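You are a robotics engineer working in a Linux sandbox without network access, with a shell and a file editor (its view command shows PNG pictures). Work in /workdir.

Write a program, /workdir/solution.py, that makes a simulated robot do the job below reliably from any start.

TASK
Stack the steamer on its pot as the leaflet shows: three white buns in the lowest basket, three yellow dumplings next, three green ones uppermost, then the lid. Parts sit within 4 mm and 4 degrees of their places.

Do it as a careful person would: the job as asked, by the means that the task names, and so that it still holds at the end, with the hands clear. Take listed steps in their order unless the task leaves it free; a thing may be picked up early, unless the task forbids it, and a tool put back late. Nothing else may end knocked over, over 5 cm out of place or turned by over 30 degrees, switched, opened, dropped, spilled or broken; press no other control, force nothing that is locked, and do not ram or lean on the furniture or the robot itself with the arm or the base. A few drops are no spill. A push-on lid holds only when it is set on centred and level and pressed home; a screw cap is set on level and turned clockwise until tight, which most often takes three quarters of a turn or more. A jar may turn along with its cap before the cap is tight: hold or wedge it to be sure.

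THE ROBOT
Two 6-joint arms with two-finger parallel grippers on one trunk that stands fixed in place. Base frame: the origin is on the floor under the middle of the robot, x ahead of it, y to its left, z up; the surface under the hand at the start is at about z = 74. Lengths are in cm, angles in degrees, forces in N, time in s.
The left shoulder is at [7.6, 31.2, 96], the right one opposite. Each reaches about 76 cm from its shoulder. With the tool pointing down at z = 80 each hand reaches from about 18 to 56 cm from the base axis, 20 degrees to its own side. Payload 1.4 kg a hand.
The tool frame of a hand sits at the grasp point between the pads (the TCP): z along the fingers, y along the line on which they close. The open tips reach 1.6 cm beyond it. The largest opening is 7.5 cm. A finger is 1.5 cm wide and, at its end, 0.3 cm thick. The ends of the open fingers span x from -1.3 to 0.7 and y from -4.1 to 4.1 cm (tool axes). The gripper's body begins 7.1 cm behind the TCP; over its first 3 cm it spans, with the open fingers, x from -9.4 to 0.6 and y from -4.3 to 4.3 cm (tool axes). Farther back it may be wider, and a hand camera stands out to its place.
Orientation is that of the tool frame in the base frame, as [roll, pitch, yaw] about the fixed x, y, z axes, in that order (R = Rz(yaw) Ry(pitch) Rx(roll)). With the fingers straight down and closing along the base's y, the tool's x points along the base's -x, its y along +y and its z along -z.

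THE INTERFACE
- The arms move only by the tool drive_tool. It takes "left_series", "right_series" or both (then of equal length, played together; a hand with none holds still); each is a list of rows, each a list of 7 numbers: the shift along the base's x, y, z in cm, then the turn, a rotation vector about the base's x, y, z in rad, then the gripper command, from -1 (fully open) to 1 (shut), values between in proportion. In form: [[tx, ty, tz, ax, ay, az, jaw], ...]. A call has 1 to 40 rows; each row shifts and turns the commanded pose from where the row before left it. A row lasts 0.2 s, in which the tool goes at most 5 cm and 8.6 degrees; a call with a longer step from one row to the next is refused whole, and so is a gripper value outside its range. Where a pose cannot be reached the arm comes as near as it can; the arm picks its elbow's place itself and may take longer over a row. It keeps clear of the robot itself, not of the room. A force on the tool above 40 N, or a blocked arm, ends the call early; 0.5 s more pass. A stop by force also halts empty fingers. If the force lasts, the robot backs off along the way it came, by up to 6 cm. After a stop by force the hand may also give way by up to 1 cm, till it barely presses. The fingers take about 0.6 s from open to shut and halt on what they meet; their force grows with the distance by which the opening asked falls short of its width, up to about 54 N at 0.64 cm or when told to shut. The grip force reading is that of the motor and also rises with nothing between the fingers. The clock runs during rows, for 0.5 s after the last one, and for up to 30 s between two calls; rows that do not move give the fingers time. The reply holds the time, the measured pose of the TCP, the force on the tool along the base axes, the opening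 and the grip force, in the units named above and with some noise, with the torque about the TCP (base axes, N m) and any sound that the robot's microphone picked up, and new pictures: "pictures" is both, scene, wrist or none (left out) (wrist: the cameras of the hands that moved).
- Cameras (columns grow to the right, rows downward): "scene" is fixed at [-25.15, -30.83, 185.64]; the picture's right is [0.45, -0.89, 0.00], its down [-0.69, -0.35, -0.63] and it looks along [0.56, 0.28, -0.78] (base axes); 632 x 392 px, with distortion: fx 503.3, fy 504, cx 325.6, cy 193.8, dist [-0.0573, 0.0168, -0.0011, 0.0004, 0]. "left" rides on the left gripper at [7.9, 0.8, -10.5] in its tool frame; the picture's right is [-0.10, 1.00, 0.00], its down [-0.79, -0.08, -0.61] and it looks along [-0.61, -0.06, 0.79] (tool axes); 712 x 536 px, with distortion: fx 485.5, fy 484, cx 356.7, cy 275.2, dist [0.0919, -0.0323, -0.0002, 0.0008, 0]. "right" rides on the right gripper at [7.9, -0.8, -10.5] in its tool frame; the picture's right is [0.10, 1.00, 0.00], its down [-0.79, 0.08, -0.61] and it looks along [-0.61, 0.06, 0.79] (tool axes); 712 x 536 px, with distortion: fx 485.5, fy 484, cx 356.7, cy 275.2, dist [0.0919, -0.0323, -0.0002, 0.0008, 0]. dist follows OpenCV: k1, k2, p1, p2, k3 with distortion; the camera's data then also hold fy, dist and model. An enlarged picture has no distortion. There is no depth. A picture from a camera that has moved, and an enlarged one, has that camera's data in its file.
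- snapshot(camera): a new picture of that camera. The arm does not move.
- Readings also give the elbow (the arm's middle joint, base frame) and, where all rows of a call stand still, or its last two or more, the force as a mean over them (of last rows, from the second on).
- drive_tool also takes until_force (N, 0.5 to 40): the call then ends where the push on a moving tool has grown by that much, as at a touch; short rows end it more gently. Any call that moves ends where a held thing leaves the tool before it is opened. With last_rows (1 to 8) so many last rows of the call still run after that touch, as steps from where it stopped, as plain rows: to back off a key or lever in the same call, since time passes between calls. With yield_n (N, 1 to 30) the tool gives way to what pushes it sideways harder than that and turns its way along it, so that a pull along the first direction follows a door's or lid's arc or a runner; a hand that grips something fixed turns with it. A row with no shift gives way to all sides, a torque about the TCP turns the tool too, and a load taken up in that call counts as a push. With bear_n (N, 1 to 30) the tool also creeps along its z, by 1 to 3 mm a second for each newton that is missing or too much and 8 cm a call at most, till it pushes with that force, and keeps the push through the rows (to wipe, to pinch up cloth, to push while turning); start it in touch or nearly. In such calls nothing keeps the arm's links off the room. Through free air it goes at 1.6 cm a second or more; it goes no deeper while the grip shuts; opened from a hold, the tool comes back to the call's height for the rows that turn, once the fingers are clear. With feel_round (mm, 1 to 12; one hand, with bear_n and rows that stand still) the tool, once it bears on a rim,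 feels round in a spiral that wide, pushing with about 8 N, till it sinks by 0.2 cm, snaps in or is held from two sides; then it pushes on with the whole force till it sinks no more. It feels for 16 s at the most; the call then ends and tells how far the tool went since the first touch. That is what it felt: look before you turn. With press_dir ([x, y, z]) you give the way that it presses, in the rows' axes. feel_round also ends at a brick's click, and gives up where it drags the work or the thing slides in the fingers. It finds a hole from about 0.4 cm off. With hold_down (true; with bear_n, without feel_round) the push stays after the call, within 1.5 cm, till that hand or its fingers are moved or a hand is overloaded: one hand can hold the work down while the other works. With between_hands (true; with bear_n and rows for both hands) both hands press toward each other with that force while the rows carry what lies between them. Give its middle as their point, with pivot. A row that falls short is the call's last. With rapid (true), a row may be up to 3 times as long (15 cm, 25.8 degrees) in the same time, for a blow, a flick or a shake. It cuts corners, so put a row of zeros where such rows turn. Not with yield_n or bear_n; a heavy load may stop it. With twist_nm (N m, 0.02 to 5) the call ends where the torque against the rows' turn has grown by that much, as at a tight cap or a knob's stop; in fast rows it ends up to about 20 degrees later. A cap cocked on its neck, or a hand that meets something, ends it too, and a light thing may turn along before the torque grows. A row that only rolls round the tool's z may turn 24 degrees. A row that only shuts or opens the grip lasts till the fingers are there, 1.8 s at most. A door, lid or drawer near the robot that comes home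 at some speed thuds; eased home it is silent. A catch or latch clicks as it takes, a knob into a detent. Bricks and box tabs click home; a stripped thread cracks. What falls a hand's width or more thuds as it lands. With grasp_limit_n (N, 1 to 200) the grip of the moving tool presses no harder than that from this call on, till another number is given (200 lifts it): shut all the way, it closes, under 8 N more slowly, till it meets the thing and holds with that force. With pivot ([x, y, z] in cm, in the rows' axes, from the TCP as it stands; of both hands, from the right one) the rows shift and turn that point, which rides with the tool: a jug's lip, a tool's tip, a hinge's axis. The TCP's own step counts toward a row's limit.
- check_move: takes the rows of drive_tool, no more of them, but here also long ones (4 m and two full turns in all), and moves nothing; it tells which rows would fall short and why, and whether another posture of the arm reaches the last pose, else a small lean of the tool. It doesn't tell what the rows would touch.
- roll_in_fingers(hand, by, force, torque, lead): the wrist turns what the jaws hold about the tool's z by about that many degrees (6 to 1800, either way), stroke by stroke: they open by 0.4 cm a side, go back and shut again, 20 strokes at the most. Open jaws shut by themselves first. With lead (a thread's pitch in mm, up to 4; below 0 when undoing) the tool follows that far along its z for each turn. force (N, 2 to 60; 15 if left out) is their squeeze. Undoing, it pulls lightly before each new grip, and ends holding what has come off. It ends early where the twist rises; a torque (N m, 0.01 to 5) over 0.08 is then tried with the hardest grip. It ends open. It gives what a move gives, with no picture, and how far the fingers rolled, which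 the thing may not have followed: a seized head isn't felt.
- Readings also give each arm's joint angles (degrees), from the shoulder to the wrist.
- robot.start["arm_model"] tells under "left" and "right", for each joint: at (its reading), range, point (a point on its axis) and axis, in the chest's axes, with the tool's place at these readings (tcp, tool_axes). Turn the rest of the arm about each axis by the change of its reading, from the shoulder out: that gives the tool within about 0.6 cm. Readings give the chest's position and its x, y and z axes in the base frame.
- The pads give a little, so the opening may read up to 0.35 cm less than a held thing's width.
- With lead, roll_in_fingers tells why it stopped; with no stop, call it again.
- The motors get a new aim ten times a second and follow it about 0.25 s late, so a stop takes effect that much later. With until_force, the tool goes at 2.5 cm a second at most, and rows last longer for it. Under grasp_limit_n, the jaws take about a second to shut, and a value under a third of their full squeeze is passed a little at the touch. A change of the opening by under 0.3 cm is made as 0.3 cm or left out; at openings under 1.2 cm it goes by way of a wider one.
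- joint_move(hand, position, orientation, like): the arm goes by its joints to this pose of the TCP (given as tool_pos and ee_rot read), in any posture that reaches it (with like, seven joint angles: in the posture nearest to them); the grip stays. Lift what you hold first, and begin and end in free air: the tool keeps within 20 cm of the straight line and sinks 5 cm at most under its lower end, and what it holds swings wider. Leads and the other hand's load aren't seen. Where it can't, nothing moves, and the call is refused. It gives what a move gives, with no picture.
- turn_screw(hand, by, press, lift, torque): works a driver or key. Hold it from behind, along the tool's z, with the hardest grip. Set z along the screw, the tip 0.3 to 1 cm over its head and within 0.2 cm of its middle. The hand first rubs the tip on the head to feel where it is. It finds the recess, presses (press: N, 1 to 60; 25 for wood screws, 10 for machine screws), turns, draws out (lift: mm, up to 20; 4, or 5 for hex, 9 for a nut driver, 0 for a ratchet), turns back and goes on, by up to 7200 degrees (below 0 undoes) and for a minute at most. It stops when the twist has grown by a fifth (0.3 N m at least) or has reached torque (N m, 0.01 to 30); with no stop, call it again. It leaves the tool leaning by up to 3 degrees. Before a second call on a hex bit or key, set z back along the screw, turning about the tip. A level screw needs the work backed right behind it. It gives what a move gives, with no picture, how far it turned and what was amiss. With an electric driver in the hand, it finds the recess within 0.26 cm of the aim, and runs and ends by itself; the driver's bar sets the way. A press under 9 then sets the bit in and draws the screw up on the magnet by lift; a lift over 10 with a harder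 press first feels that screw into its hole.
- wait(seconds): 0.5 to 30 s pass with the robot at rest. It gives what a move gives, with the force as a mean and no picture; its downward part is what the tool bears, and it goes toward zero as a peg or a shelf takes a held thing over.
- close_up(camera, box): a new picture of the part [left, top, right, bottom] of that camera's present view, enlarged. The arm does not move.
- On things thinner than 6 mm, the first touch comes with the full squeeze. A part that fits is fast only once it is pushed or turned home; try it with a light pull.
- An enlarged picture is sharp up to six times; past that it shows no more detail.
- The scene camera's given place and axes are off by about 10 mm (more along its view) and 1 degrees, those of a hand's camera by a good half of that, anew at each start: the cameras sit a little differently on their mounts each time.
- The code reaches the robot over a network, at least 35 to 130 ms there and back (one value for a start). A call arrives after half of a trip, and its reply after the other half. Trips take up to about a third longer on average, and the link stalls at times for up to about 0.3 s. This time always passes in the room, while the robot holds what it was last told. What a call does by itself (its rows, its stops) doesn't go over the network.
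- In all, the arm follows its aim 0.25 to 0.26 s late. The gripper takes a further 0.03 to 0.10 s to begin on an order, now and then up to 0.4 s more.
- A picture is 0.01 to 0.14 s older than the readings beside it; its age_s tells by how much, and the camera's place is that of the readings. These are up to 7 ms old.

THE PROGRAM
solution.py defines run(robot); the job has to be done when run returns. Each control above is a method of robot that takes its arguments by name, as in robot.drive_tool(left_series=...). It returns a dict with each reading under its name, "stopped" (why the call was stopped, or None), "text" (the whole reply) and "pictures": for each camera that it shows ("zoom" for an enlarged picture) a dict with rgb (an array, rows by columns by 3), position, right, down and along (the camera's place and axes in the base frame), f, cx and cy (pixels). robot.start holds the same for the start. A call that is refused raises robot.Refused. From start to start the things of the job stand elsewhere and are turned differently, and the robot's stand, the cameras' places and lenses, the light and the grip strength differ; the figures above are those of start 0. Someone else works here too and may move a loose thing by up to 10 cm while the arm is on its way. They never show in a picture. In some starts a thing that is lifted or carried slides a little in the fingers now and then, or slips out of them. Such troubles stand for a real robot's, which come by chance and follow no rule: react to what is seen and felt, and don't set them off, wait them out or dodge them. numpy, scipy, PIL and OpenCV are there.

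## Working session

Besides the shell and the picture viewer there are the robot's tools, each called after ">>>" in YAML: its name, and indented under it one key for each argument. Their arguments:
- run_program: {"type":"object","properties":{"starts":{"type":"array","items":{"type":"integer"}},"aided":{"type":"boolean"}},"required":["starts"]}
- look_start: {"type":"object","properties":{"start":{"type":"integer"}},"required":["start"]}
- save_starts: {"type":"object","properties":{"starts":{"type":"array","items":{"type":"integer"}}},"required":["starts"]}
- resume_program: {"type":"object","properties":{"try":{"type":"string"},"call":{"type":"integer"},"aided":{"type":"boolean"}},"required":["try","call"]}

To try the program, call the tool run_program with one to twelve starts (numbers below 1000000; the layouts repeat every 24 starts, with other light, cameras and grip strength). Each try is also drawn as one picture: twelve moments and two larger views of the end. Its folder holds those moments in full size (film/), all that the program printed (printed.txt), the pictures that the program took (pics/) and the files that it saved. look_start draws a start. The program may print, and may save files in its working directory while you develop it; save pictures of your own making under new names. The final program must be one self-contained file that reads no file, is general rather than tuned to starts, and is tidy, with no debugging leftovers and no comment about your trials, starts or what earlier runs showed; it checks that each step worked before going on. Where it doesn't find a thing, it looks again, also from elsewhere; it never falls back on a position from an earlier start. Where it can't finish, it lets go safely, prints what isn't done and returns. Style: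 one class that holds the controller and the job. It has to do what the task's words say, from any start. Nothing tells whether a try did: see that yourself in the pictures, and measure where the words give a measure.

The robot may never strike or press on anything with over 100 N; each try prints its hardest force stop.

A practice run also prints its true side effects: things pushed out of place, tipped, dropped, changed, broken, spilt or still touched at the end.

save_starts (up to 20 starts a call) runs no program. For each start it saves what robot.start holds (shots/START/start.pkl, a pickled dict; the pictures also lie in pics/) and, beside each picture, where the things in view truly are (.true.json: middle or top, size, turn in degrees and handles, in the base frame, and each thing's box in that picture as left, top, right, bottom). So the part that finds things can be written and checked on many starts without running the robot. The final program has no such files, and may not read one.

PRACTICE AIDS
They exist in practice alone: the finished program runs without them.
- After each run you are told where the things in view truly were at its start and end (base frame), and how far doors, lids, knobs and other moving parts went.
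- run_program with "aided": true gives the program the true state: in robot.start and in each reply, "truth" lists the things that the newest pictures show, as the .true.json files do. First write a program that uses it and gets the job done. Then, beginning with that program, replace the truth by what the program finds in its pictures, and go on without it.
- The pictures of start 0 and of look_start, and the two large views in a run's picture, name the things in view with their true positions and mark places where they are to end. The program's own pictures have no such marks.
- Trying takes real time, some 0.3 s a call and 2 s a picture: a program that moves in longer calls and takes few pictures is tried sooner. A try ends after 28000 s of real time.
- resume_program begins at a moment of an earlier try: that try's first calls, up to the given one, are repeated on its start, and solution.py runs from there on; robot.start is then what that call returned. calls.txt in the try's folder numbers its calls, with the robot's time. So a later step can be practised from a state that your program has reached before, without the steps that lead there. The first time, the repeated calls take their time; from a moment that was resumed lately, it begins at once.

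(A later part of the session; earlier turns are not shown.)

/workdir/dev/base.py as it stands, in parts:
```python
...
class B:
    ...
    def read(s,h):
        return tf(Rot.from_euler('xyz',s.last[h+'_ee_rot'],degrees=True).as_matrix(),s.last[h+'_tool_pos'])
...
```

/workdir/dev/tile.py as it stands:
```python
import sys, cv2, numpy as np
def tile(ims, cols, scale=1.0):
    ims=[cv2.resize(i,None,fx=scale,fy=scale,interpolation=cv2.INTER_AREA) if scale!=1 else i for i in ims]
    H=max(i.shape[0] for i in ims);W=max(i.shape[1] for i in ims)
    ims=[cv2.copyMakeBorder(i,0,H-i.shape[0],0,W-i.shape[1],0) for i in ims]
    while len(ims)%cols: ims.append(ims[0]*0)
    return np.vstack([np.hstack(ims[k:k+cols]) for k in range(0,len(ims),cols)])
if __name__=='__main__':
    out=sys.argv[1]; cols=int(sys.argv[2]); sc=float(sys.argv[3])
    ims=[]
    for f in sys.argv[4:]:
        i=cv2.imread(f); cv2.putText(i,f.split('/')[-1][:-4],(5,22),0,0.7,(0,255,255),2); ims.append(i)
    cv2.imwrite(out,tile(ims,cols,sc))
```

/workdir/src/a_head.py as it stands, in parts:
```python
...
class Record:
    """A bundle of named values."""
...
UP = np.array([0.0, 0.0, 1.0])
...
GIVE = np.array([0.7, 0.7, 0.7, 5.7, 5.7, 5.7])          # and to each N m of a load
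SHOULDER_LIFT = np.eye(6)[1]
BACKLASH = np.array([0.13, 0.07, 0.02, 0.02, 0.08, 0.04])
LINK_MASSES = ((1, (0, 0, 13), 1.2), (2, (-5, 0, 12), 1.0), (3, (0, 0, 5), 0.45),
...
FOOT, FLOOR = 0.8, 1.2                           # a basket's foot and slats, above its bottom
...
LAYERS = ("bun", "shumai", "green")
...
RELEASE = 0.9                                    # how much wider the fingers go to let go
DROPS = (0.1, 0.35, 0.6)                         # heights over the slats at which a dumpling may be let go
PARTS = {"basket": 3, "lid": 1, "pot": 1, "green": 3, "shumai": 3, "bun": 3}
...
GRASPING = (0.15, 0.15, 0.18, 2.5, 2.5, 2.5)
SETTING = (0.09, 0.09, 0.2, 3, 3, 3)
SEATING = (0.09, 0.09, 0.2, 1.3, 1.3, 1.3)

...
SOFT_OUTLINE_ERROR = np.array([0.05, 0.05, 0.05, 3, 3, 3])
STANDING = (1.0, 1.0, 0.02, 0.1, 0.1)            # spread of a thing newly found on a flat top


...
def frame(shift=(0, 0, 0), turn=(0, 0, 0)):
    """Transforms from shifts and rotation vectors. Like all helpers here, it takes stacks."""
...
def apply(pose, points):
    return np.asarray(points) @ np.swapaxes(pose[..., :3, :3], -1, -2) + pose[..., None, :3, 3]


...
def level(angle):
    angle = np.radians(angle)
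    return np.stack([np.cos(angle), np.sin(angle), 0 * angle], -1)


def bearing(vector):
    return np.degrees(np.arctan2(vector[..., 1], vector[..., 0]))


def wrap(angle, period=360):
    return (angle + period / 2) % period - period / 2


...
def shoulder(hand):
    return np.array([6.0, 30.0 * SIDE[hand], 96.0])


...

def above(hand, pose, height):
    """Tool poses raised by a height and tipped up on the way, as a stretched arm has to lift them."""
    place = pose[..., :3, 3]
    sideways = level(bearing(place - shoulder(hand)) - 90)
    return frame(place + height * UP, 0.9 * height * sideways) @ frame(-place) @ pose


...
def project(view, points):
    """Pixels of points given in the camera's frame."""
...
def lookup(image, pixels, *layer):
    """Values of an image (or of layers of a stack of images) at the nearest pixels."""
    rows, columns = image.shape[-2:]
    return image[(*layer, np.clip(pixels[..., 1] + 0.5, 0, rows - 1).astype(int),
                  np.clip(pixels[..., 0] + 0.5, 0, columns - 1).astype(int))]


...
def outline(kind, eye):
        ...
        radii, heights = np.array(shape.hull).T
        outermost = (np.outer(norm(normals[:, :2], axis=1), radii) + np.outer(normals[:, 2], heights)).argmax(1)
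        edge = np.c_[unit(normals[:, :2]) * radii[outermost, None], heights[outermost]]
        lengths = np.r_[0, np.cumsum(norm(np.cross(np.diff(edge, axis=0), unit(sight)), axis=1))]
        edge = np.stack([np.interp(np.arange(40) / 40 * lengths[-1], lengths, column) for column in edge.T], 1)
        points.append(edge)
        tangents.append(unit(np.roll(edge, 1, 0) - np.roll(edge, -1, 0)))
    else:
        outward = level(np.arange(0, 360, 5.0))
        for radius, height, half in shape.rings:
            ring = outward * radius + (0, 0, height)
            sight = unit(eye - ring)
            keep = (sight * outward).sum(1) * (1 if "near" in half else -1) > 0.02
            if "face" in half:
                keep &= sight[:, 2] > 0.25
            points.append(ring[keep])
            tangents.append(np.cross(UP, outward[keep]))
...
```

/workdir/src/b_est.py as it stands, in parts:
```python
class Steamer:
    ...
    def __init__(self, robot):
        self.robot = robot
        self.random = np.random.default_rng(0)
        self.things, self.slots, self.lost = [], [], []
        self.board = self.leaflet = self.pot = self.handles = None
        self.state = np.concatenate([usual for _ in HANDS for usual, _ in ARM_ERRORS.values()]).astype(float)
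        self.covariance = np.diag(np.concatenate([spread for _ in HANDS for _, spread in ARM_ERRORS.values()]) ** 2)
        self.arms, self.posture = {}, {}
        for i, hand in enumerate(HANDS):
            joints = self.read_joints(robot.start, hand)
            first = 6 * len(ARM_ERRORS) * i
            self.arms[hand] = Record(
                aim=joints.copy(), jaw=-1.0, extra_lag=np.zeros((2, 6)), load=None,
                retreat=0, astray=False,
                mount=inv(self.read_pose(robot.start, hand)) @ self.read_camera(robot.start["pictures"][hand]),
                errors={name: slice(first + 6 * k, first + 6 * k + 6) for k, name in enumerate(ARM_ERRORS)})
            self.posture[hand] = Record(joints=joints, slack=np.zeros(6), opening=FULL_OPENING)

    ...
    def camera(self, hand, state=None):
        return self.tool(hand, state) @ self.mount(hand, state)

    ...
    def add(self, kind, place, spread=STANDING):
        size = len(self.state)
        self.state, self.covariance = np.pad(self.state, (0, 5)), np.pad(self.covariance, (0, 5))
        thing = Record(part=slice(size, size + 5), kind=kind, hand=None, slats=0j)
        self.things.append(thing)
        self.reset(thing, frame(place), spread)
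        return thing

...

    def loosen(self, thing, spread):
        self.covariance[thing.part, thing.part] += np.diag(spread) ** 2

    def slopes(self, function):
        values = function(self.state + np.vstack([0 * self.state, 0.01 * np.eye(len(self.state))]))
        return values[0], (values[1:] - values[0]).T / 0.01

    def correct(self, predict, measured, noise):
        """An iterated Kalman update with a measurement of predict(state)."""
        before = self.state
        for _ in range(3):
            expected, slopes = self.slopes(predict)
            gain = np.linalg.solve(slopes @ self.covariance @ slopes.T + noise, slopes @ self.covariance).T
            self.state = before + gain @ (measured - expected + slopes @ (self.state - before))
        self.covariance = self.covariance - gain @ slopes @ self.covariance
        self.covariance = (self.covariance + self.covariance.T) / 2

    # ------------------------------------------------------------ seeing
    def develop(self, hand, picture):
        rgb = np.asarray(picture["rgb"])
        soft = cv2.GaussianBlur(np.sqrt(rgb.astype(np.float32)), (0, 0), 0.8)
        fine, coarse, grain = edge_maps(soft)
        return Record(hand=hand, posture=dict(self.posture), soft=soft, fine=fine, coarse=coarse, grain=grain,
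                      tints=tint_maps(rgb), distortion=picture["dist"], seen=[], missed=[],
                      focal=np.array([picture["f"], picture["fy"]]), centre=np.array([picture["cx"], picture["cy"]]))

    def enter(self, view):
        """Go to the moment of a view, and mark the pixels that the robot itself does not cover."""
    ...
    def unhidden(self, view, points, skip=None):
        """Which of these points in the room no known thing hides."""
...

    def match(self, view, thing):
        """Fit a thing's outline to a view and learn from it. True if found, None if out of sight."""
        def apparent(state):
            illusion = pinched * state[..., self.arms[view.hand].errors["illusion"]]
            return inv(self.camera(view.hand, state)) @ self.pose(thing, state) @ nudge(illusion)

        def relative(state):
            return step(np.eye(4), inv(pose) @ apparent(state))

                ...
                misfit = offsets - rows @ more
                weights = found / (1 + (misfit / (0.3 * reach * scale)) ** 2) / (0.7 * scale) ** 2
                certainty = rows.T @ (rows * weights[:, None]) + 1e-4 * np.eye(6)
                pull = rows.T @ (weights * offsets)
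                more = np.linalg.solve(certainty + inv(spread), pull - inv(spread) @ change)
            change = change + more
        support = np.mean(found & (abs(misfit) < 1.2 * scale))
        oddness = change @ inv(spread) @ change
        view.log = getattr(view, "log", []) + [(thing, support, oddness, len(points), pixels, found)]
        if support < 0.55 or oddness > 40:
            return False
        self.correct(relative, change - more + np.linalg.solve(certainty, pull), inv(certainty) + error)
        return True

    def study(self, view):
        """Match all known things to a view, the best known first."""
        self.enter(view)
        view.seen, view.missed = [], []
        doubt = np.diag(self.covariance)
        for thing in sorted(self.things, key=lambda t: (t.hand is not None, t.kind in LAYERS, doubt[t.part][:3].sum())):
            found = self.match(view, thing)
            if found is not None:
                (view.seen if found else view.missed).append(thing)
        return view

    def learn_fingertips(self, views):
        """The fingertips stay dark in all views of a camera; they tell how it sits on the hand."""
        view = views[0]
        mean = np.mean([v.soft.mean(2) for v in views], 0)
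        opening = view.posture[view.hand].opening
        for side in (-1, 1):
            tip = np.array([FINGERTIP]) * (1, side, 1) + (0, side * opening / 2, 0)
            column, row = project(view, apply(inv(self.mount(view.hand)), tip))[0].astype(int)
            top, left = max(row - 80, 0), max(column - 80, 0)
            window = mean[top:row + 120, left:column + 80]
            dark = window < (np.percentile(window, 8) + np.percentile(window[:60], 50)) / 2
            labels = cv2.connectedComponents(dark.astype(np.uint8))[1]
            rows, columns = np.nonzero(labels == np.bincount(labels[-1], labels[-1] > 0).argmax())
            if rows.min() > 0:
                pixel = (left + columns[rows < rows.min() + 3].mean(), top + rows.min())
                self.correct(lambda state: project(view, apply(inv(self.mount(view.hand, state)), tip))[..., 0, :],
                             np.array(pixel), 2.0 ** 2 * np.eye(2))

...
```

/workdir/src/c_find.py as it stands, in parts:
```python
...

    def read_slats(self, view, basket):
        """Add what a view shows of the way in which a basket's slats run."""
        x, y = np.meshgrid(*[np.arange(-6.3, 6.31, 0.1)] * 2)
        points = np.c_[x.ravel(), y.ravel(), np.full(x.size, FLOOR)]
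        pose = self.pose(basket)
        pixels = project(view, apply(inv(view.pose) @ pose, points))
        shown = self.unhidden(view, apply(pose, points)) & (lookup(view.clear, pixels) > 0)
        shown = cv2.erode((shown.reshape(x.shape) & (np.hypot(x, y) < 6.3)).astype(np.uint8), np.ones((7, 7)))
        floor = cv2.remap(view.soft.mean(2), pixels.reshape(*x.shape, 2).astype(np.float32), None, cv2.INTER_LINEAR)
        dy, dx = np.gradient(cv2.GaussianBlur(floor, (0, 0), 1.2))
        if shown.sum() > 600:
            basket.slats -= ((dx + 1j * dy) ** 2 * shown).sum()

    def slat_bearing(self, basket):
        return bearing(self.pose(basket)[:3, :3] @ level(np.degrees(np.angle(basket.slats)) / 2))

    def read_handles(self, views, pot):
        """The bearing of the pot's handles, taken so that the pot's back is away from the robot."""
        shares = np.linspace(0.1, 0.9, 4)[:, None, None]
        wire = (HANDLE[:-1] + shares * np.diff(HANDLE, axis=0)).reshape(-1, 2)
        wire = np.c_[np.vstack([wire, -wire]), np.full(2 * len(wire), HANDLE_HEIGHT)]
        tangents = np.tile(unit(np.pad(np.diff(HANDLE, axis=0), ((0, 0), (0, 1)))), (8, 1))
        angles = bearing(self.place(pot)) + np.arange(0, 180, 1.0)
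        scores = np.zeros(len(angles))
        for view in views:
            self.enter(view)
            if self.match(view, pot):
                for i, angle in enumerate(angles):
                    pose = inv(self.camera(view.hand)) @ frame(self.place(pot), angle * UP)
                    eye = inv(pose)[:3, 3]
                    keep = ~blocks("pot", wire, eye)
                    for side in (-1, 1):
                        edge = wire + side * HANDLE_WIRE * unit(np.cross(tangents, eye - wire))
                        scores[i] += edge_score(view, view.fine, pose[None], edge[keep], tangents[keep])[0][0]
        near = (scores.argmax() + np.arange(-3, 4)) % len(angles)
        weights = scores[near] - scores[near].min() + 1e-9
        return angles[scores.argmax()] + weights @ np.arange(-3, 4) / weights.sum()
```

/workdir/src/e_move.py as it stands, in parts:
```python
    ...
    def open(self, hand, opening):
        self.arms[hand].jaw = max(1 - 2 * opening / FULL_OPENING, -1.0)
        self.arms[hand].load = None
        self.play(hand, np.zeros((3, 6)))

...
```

View /workdir/dev/t.png

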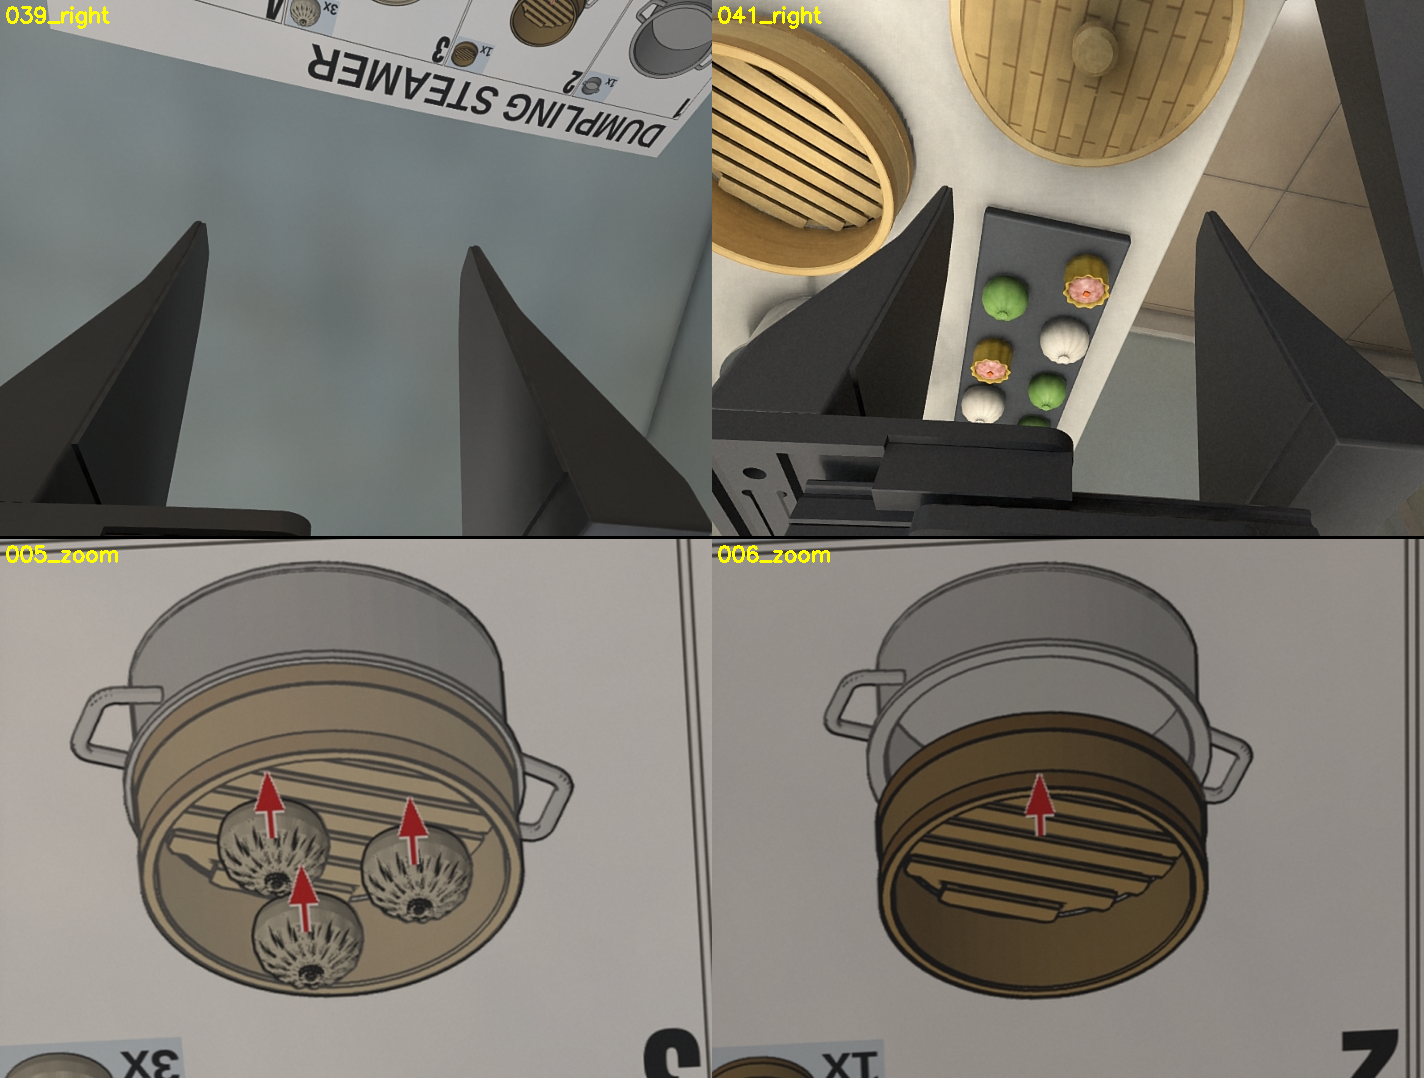

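```bash
cd /workdir/dev && python tile.py t.png 2 1.0 ../runs/006_start9/pics/007_zoom.png ../runs/006_start9/pics/008_zoom.png ../runs/006_start9/pics/009_zoom.png ../runs/006_start9/pics/010_zoom.png
```

```text
(no output)
```

View /workdir/dev/t.png

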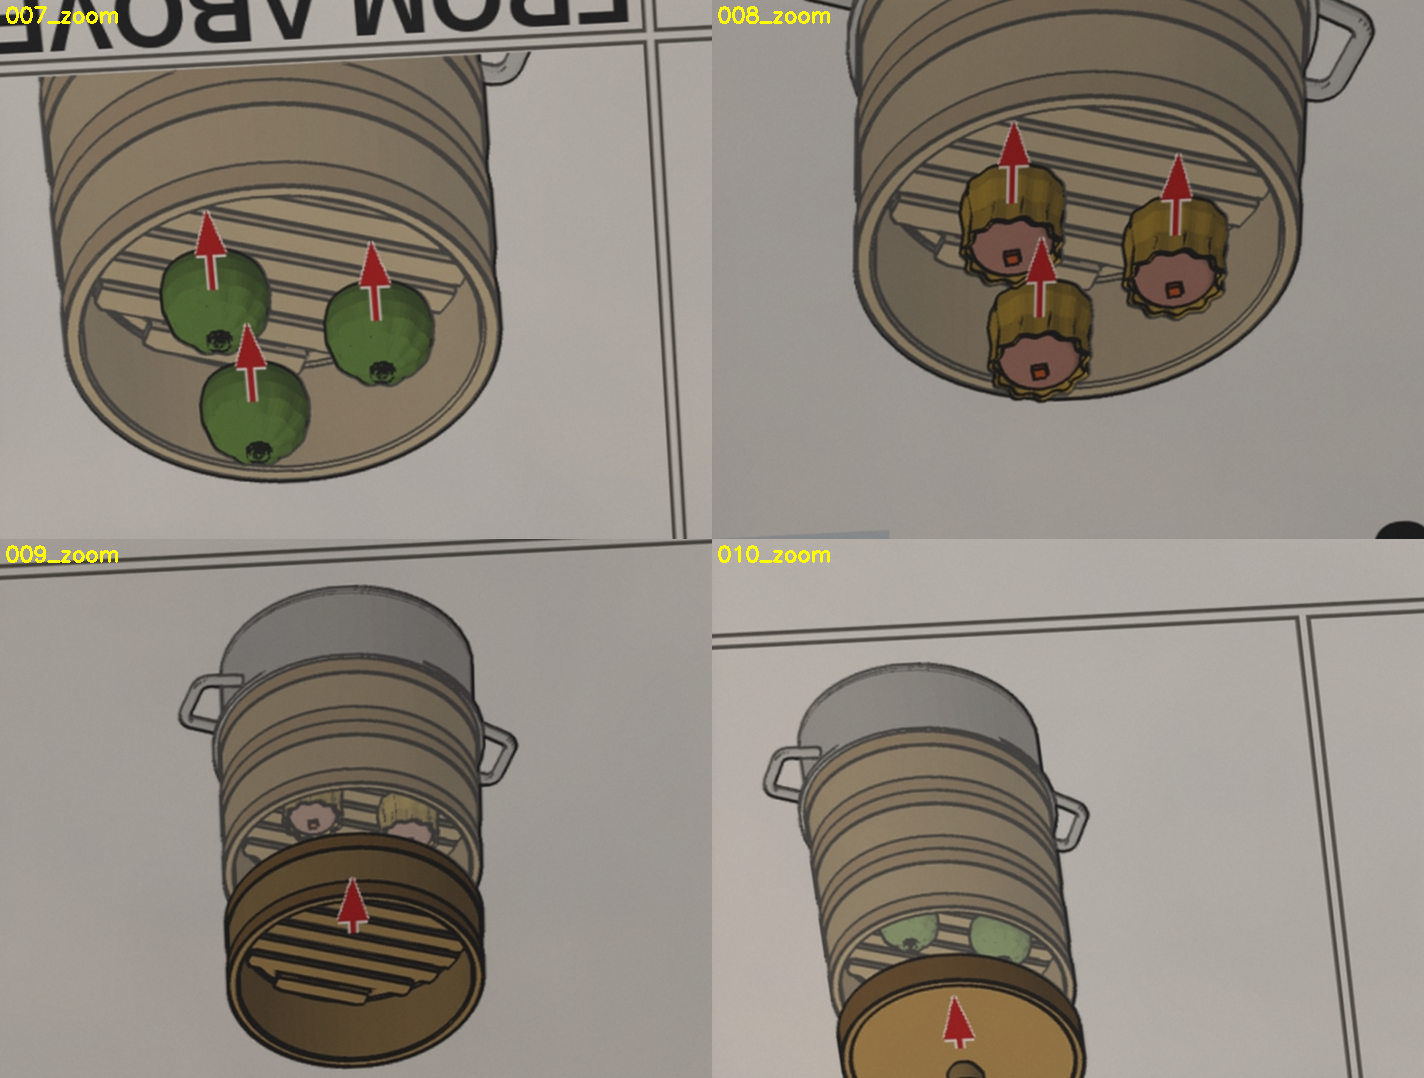

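```bash
cd /workdir/runs/012_start5 && python ../../dev/tile.py ../../dev/t.png 3 0.8 v096.jpg v098.jpg v105.jpg v154.jpg v234.jpg v241.jpg v318.jpg v360.jpg v465.jpg
```

```text
(no output)
```

View /workdir/dev/t.png

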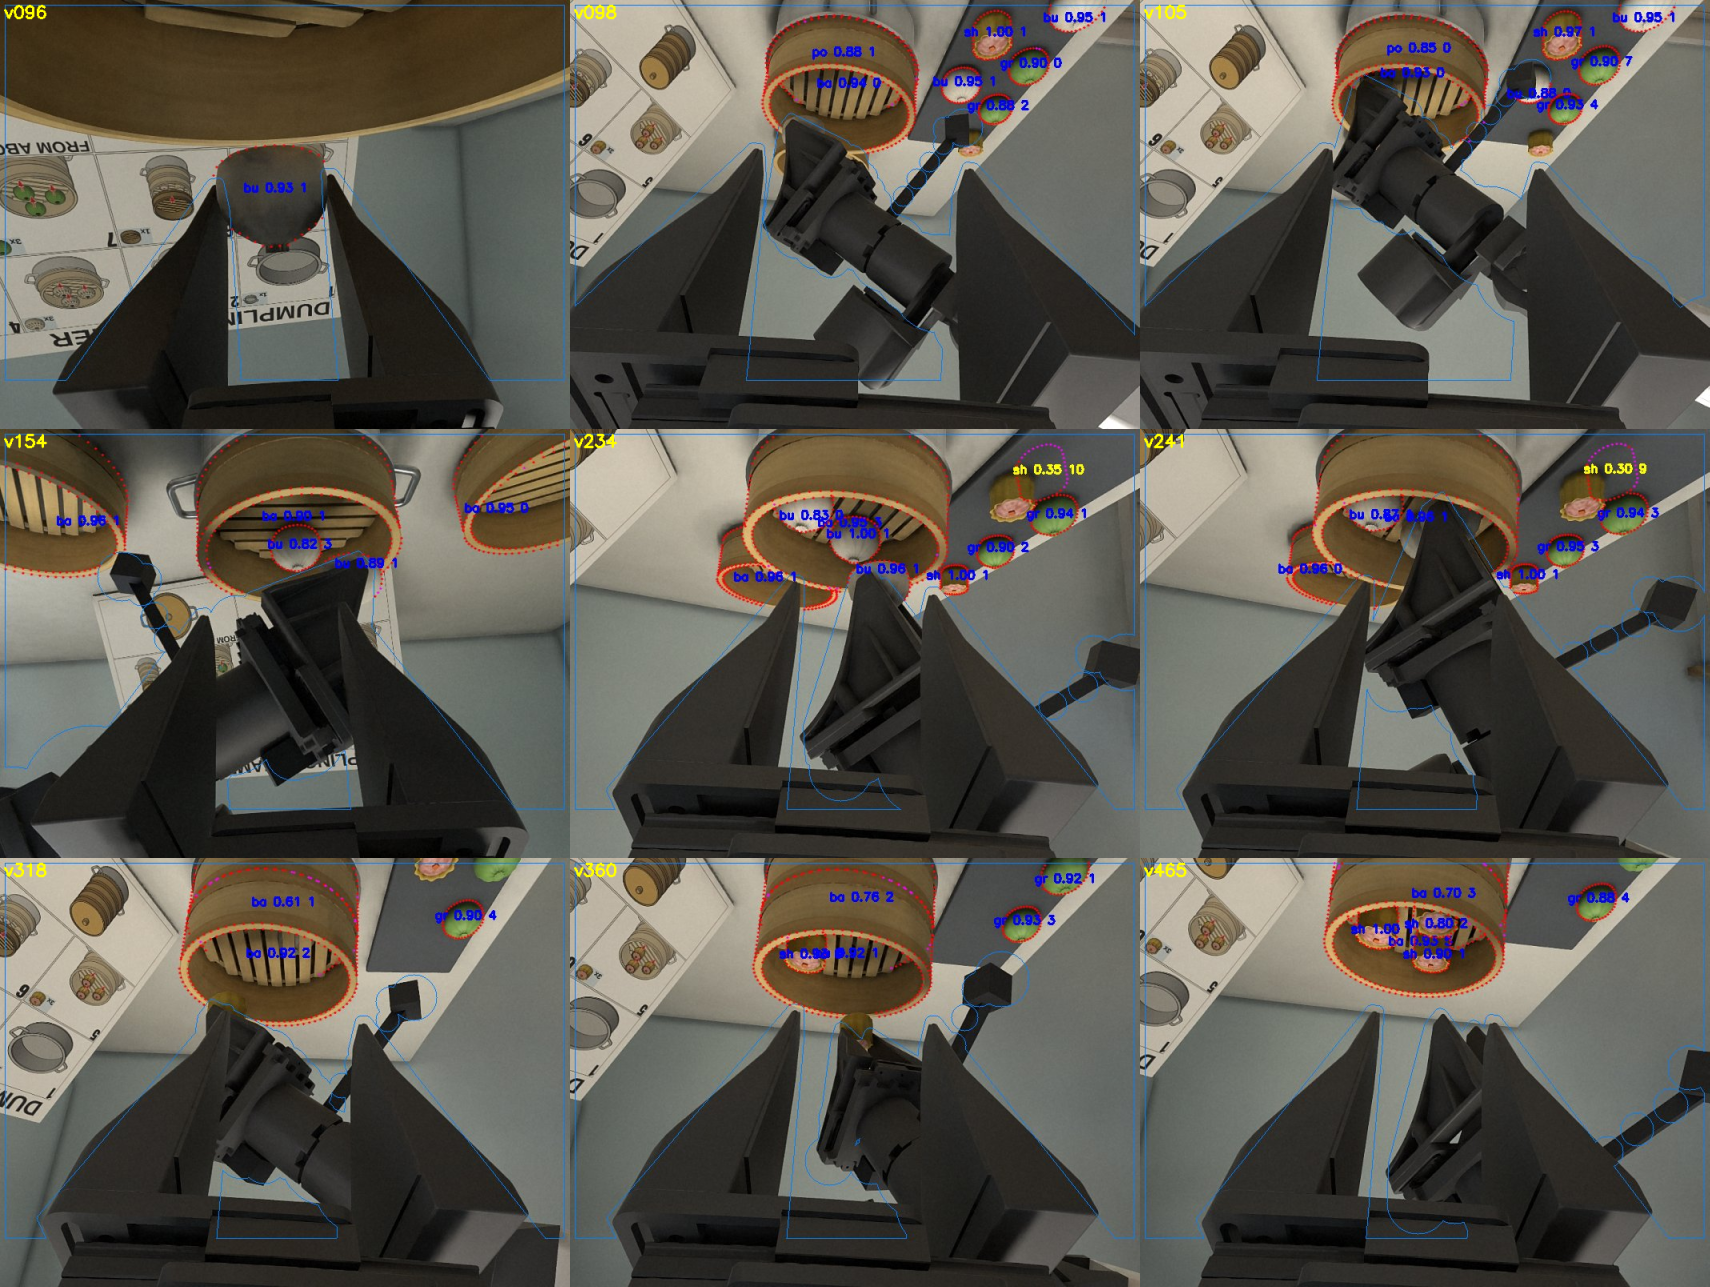

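```bash
cd /workdir && cp -r src src_v1 && python - <<'EOF'
import re
def sub(path, old, new, count=1):
    s=open(path).read()
    assert s.count(old)>=1, (path, old[:60])
    open(path,'w').write(s.replace(old,new,count))
A='src/a_head.py'; B='src/b_est.py'; C='src/c_find.py'
# ---- head
sub(A,'SHOULDER_LIFT = np.eye(6)[1]\n','''DRIFT = np.array([0.03, 0.03, 0.03, 0.05, 0.05, 0.05])   # how far the commanded pose may stray from its record
SHOULDER_LIFT = np.eye(6)[1]
''')
sub(A,'DROPS = (0.1, 0.35, 0.6) ','DROPS = (0.1, 0.45, 0.8) ')
sub(A,'''SETTING = (0.09, 0.09, 0.2, 3, 3, 3)
''','''AIMING = (0.08, 0.08, 0.2, 3, 3, 3)
SETTING = (0.14, 0.14, 0.45, 5, 5, 5)
''')
sub(A,'''STANDING = (1.0, 1.0, 0.02, 0.1, 0.1)            # spread of a thing newly found on a flat top
''','''
# Spreads of a thing's pose: shifts along x, y, z and tilts about x, y.
STANDING = (1.0, 1.0, 0.02, 0.1, 0.1)            # newly found on a flat top
NUDGED = (0.5, 0.5, 0.05, 0.5, 0.5)              # touched where it stands
CARRIED = (0.08, 0.04, 0.08, 0.8, 0.8)           # after a move in the fingers
SLID = (0.7, 0.7, 0.7, 6, 6)                     # after a slide in the fingers
''')
sub(A,'outward = level(np.arange(0, 360, 5.0))','outward = level(np.arange(0, 360, np.clip(norm(eye) / 6, 2, 5)))')
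sub(A,'''def above(hand, pose, height):
    """Tool poses raised by a height and tipped up on the way, as a stretched arm has to lift them."""
    place = pose[..., :3, 3]
    sideways = level(bearing(place - shoulder(hand)) - 90)
    return frame(place + height * UP, 0.9 * height * sideways) @ frame(-place) @ pose
''','''def above(hand, pose, height, tip=0):
    """Tool poses raised by a height and tipped up on the way, as a stretched arm has to lift them."""
    place = pose[..., :3, 3]
    sideways = level(bearing(place - shoulder(hand)) - 90)
    return frame(place + height * UP, np.asarray(0.9 * height + tip)[..., None] * sideways) @ frame(-place) @ pose
''')
# ---- estimator
sub(B,'''        self.things, self.slots, self.lost = [], [], []
        self.board = self.leaflet = self.pot = self.handles = None
''','''        self.things, self.slots, self.homes = [], [], []
        self.board = self.leaflet = self.handles = None
        self.base = Record(kind="pot", thing=None)
''')
sub(B,'''                aim=joints.copy(), jaw=-1.0, extra_lag=np.zeros((2, 6)), load=None,
                retreat=0, astray=False,
''','''                aim=joints.copy(), jaw=-1.0, extra_lag=np.zeros((2, 6)), load=None, retreat=0, astray=False,
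''')
sub(B,'thing = Record(part=slice(size, size + 5), kind=kind, hand=None, slats=0j)','thing = Record(part=slice(size, size + 5), kind=kind, hand=None, misses=0, slats=0.0, slats_doubt=np.inf)')
sub(B,'''    def loosen(self, thing, spread):
        self.covariance[thing.part, thing.part] += np.diag(spread) ** 2
''','''    def loosen(self, thing, spread):
        """Allow that a thing has moved, and with it what is stacked on it."""
        motion = np.zeros((len(self.state), 5))
        motion[thing.part] = np.diag(spread)
        for rider in self.riders(thing):
            motion[rider.part][:3] = (inv(rider.origin) @ thing.origin)[:3, :3] @ motion[thing.part][:3]
        self.covariance = self.covariance + motion @ motion.T

    def riders(self, thing):
        """The placed parts that rest on a thing, directly or not."""
        direct = [slot.thing for slot in self.slots if slot.thing and slot.below.thing is thing]
        return direct + [rider for part in direct for rider in self.riders(part)]

    def leave(self, thing, height, spread):
        """Hand a held thing over to the room, level at a height. Its place keeps its tie to the arm's errors."""
        pose = self.pose(thing)
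        origin = frame((*pose[:2, 3], height), bearing(pose[:3, 0]) * UP)
        change = np.eye(len(self.state))
        change[thing.part] = 0
        change[thing.part][:2] = self.slopes(lambda state: (inv(origin) @ self.pose(thing, state))[..., :2, 3])[1]
        self.covariance = change @ self.covariance @ change.T
        self.state[thing.part] = 0
        thing.origin, thing.hand = origin, None
        self.loosen(thing, spread)
''')
sub(B,'seen=[], missed=[],','seen=[],')
sub(B,'def match(self, view, thing):','def match(self, view, thing, least_support=0.55, most_oddness=40):')
sub(B,'if support < 0.55 or oddness > 40:','if support < least_support or oddness > most_oddness:')
sub(B,'view.log = getattr(view, "log", []) + [(thing, support, oddness, len(points), pixels, found)]','view.log = getattr(view, "log", []) + [(thing, support, oddness, len(points), pixels, found)]  # DEV')
s=open(B).read()
i=s.index('    def study(self, view):'); j=s.index('    def learn_fingertips')
s=s[:i]+'''    def study(self, view):
        """Match all known things to a view, the best known first. One that does not fit may have moved a little."""
        self.enter(view)
        view.seen = []
        doubt = np.diag(self.covariance)
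        for thing in sorted(self.things, key=lambda t: (bool(t.hand), t.kind in LAYERS, doubt[t.part][:3].sum())):
            found = self.match(view, thing, most_oddness=20)
            if found is False:
                before = self.covariance
                self.loosen(thing, SLID if thing.hand else NUDGED)
                found = self.match(view, thing, least_support=0.7, most_oddness=20)
                if not found:
                    self.covariance = before
                    thing.misses += 1
            if found:
                thing.misses = 0
                view.seen.append(thing)
        for thing in view.seen:
            if thing.kind == "basket" and not self.riders(thing):
                self.read_slats(view, thing)
        return view

'''+s[j:]
open(B,'w').write(s)
# ---- slats
s=open(C).read()
i=s.index('    def read_slats(self'); j=s.index('    def read_handles')
s=s[:i]+'''    def read_slats(self, view, basket):
        """Learn the way in which a basket's slats run: along it, the shade of its floor changes least."""
        x, y = np.meshgrid(*[np.arange(-6.2, 6.21, 0.1)] * 2)
        pose = inv(self.camera(view.hand)) @ self.pose(basket)
        points = np.c_[x.ravel(), y.ravel(), np.full(x.size, FLOOR)]
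        pixels = project(view, apply(pose, points))
        shown = self.unhidden(view, apply(self.pose(basket), points)) & (lookup(view.clear, pixels) > 0)
        shown = cv2.erode((shown.reshape(x.shape) & (np.hypot(x, y) < 6.2)).astype(np.float32), np.ones((7, 7)))
        if shown.sum() < 1200:
            return
        floor = cv2.remap(view.soft.mean(2), pixels.reshape(*x.shape, 2).astype(np.float32), None, cv2.INTER_LINEAR)
        usual = cv2.GaussianBlur(floor * shown, (0, 0), 5) / (cv2.GaussianBlur(shown, (0, 0), 5) + 1e-6)
        shade, points = (floor - usual)[shown > 0], points[shown.ravel() > 0]

        def explained(angle):
            strips = (points @ level(angle + 90) * 10 + 70).astype(int)
            return (np.bincount(strips, shade) ** 2 / (np.bincount(strips) + 3)).sum() / (shade @ shade + 1e-9)

        angles = max(np.arange(0, 180, 2.0), key=explained) + np.arange(-3, 3.1, 0.5)
        shares = np.array([explained(angle) for angle in angles])
        weights = np.maximum(shares - 0.9 * shares.max(), 0) + 1e-9
        doubt = 0.5 + 1000 / shown.sum()
        view.slats = getattr(view, "slats", []) + [(basket, weights @ angles / weights.sum(), shares.max(), shown.sum())]  # DEV
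        if shares.max() > 0.45:
            surprise = wrap(weights @ angles / weights.sum() - basket.slats, 180)
            gain = 1 / (1 + doubt / max(basket.slats_doubt, (surprise / 3) ** 2))
            basket.slats, basket.slats_doubt = basket.slats + gain * surprise, gain * doubt

    def slat_bearing(self, basket):
        return bearing(self.pose(basket)[:3, :3] @ level(basket.slats))

'''+s[j:]
open(C,'w').write(s)
EOF
grep -n "self.pot\b" src/*.py | cut -c1-150; sed -n 1,60p dev/t7.py
```

```text
src/d_plan.py:49:        if self.pot:
src/d_plan.py:51:            balls.append((apply(frame(self.place(self.pot), self.handles * UP), wire), np.full(len(wire), 0.8)))
src/f_job.py:30:        self.leaflet = frame(self.place(self.pot), self.handles * UP) @ frame((0, -LEAFLET_BEHIND, 0))
src/f_job.py:35:        self.pot, now = self.of_kind("pot")[0], self.posture
src/f_job.py:36:        self.handles = self.read_handles(views, self.pot)
src/f_job.py:71:        steps, below = [], Record(thing=self.pot)
src/f_job.py:84:        to_axis = (self.place(self.pot) - self.place(below)) * (1, 1, 0)
src/z_dev.py:43:        if self.pot is not None:
src/z_dev.py:46:            t, mid = self.true_of(v, self.pot)
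src/z_dev.py:51:                if t and (th.hand or norm(mid[:2] - self.place(self.pot)[:2]) < 8 or norm(mid - self.tool(v.hand)[:3, 3]) < 10):
exec(open('off.py').read())
V=pickle.load(open('views.pkl','rb'))
names=[(k,i) for k in('pot','basket','lid') for i in range(len(SHAPES[k].rings))]
G=np.array([SHAPES[k].rings[i][:2] for k,i in names]); G0=G.copy(); n=G.size
out=level(np.arange(0,360,4.))
for it in range(6):
    H=np.diag(np.tile([1/.3**2,1/.3**2],len(names))); g=H@(G0-G).ravel()
    for j,(k,i) in enumerate(names):
        if (k,i) in(('basket',1),): H[2*j+1,2*j+1]+=1e6; g[2*j+1]+=1e6*(5.78-G[j,1])
    tot=[]
    for v in V:
        A=[];B=[];r=[];cnt=0
        for t in v.T:
            k=KIND[t['name']]
            if k in LAYERS: continue
            pose=inv(v.pose)@frame([*t['centre'][:2],74]); eye=inv(pose)[:3,3]
            if not 8<pose[2,3]<55: continue
            m=0
            for j,(kk,i) in enumerate(names):
                if kk!=k: continue
                half=SHAPES[k].rings[i][2]; P=out*G[j,0]+UP*G[j,1]; s=unit(eye-P)
                keep=((s*out).sum(1)*(1 if 'near' in half else -1)>.02)&((s[:,2]>.25)|('face' not in half))
                px,nr=edge_pixels(v,pose,P,np.cross(UP,out)); keep&=lookup(v.clear,px)>0
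                if keep.sum()<3: continue
                P,px,nr,o=P[keep],px[keep],nr[keep],out[keep]; off,f=trace(v,px,nr,2.5 if it>1 else 3.5)
                d=lambda X,T=pose:((project(v,apply(T,X))-px)*nr).sum(-1)/.001
                a=d(P,nudge(.001*np.eye(6))@pose).T; b=np.zeros((len(P),n)); b[:,2*j]=d(P+.001*o); b[:,2*j+1]=d(P+.001*UP)
                A.append(a[f]);B.append(b[f]);r.append(off[f]); m+=f.sum()
            cnt+=m>50
        if cnt<2: continue
        A,B,r=np.vstack(A),np.vstack(B),np.concatenate(r); x=np.zeros(6)
        for _ in range(5):
            w=1/(1+((r-A@x)/.6)**2); N=A.T@(A*w[:,None])+np.eye(6); x=np.linalg.solve(N,A.T@(w*r))
        tot.append(np.median(abs(r-A@x))); C=B.T@(A*w[:,None])
        H+=B.T@(B*w[:,None])-C@np.linalg.solve(N,C.T); g+=B.T@(w*(r-A@x)); v.pose=v.pose@inv(nudge(x))
    G=G+np.linalg.solve(H,g).reshape(-1,2); print(it,len(tot),np.mean(tot))
for (k,i),a,b in zip(names,G,G0): print(k,SHAPES[k].rings[i][2],b,a.round(3).tolist())
```

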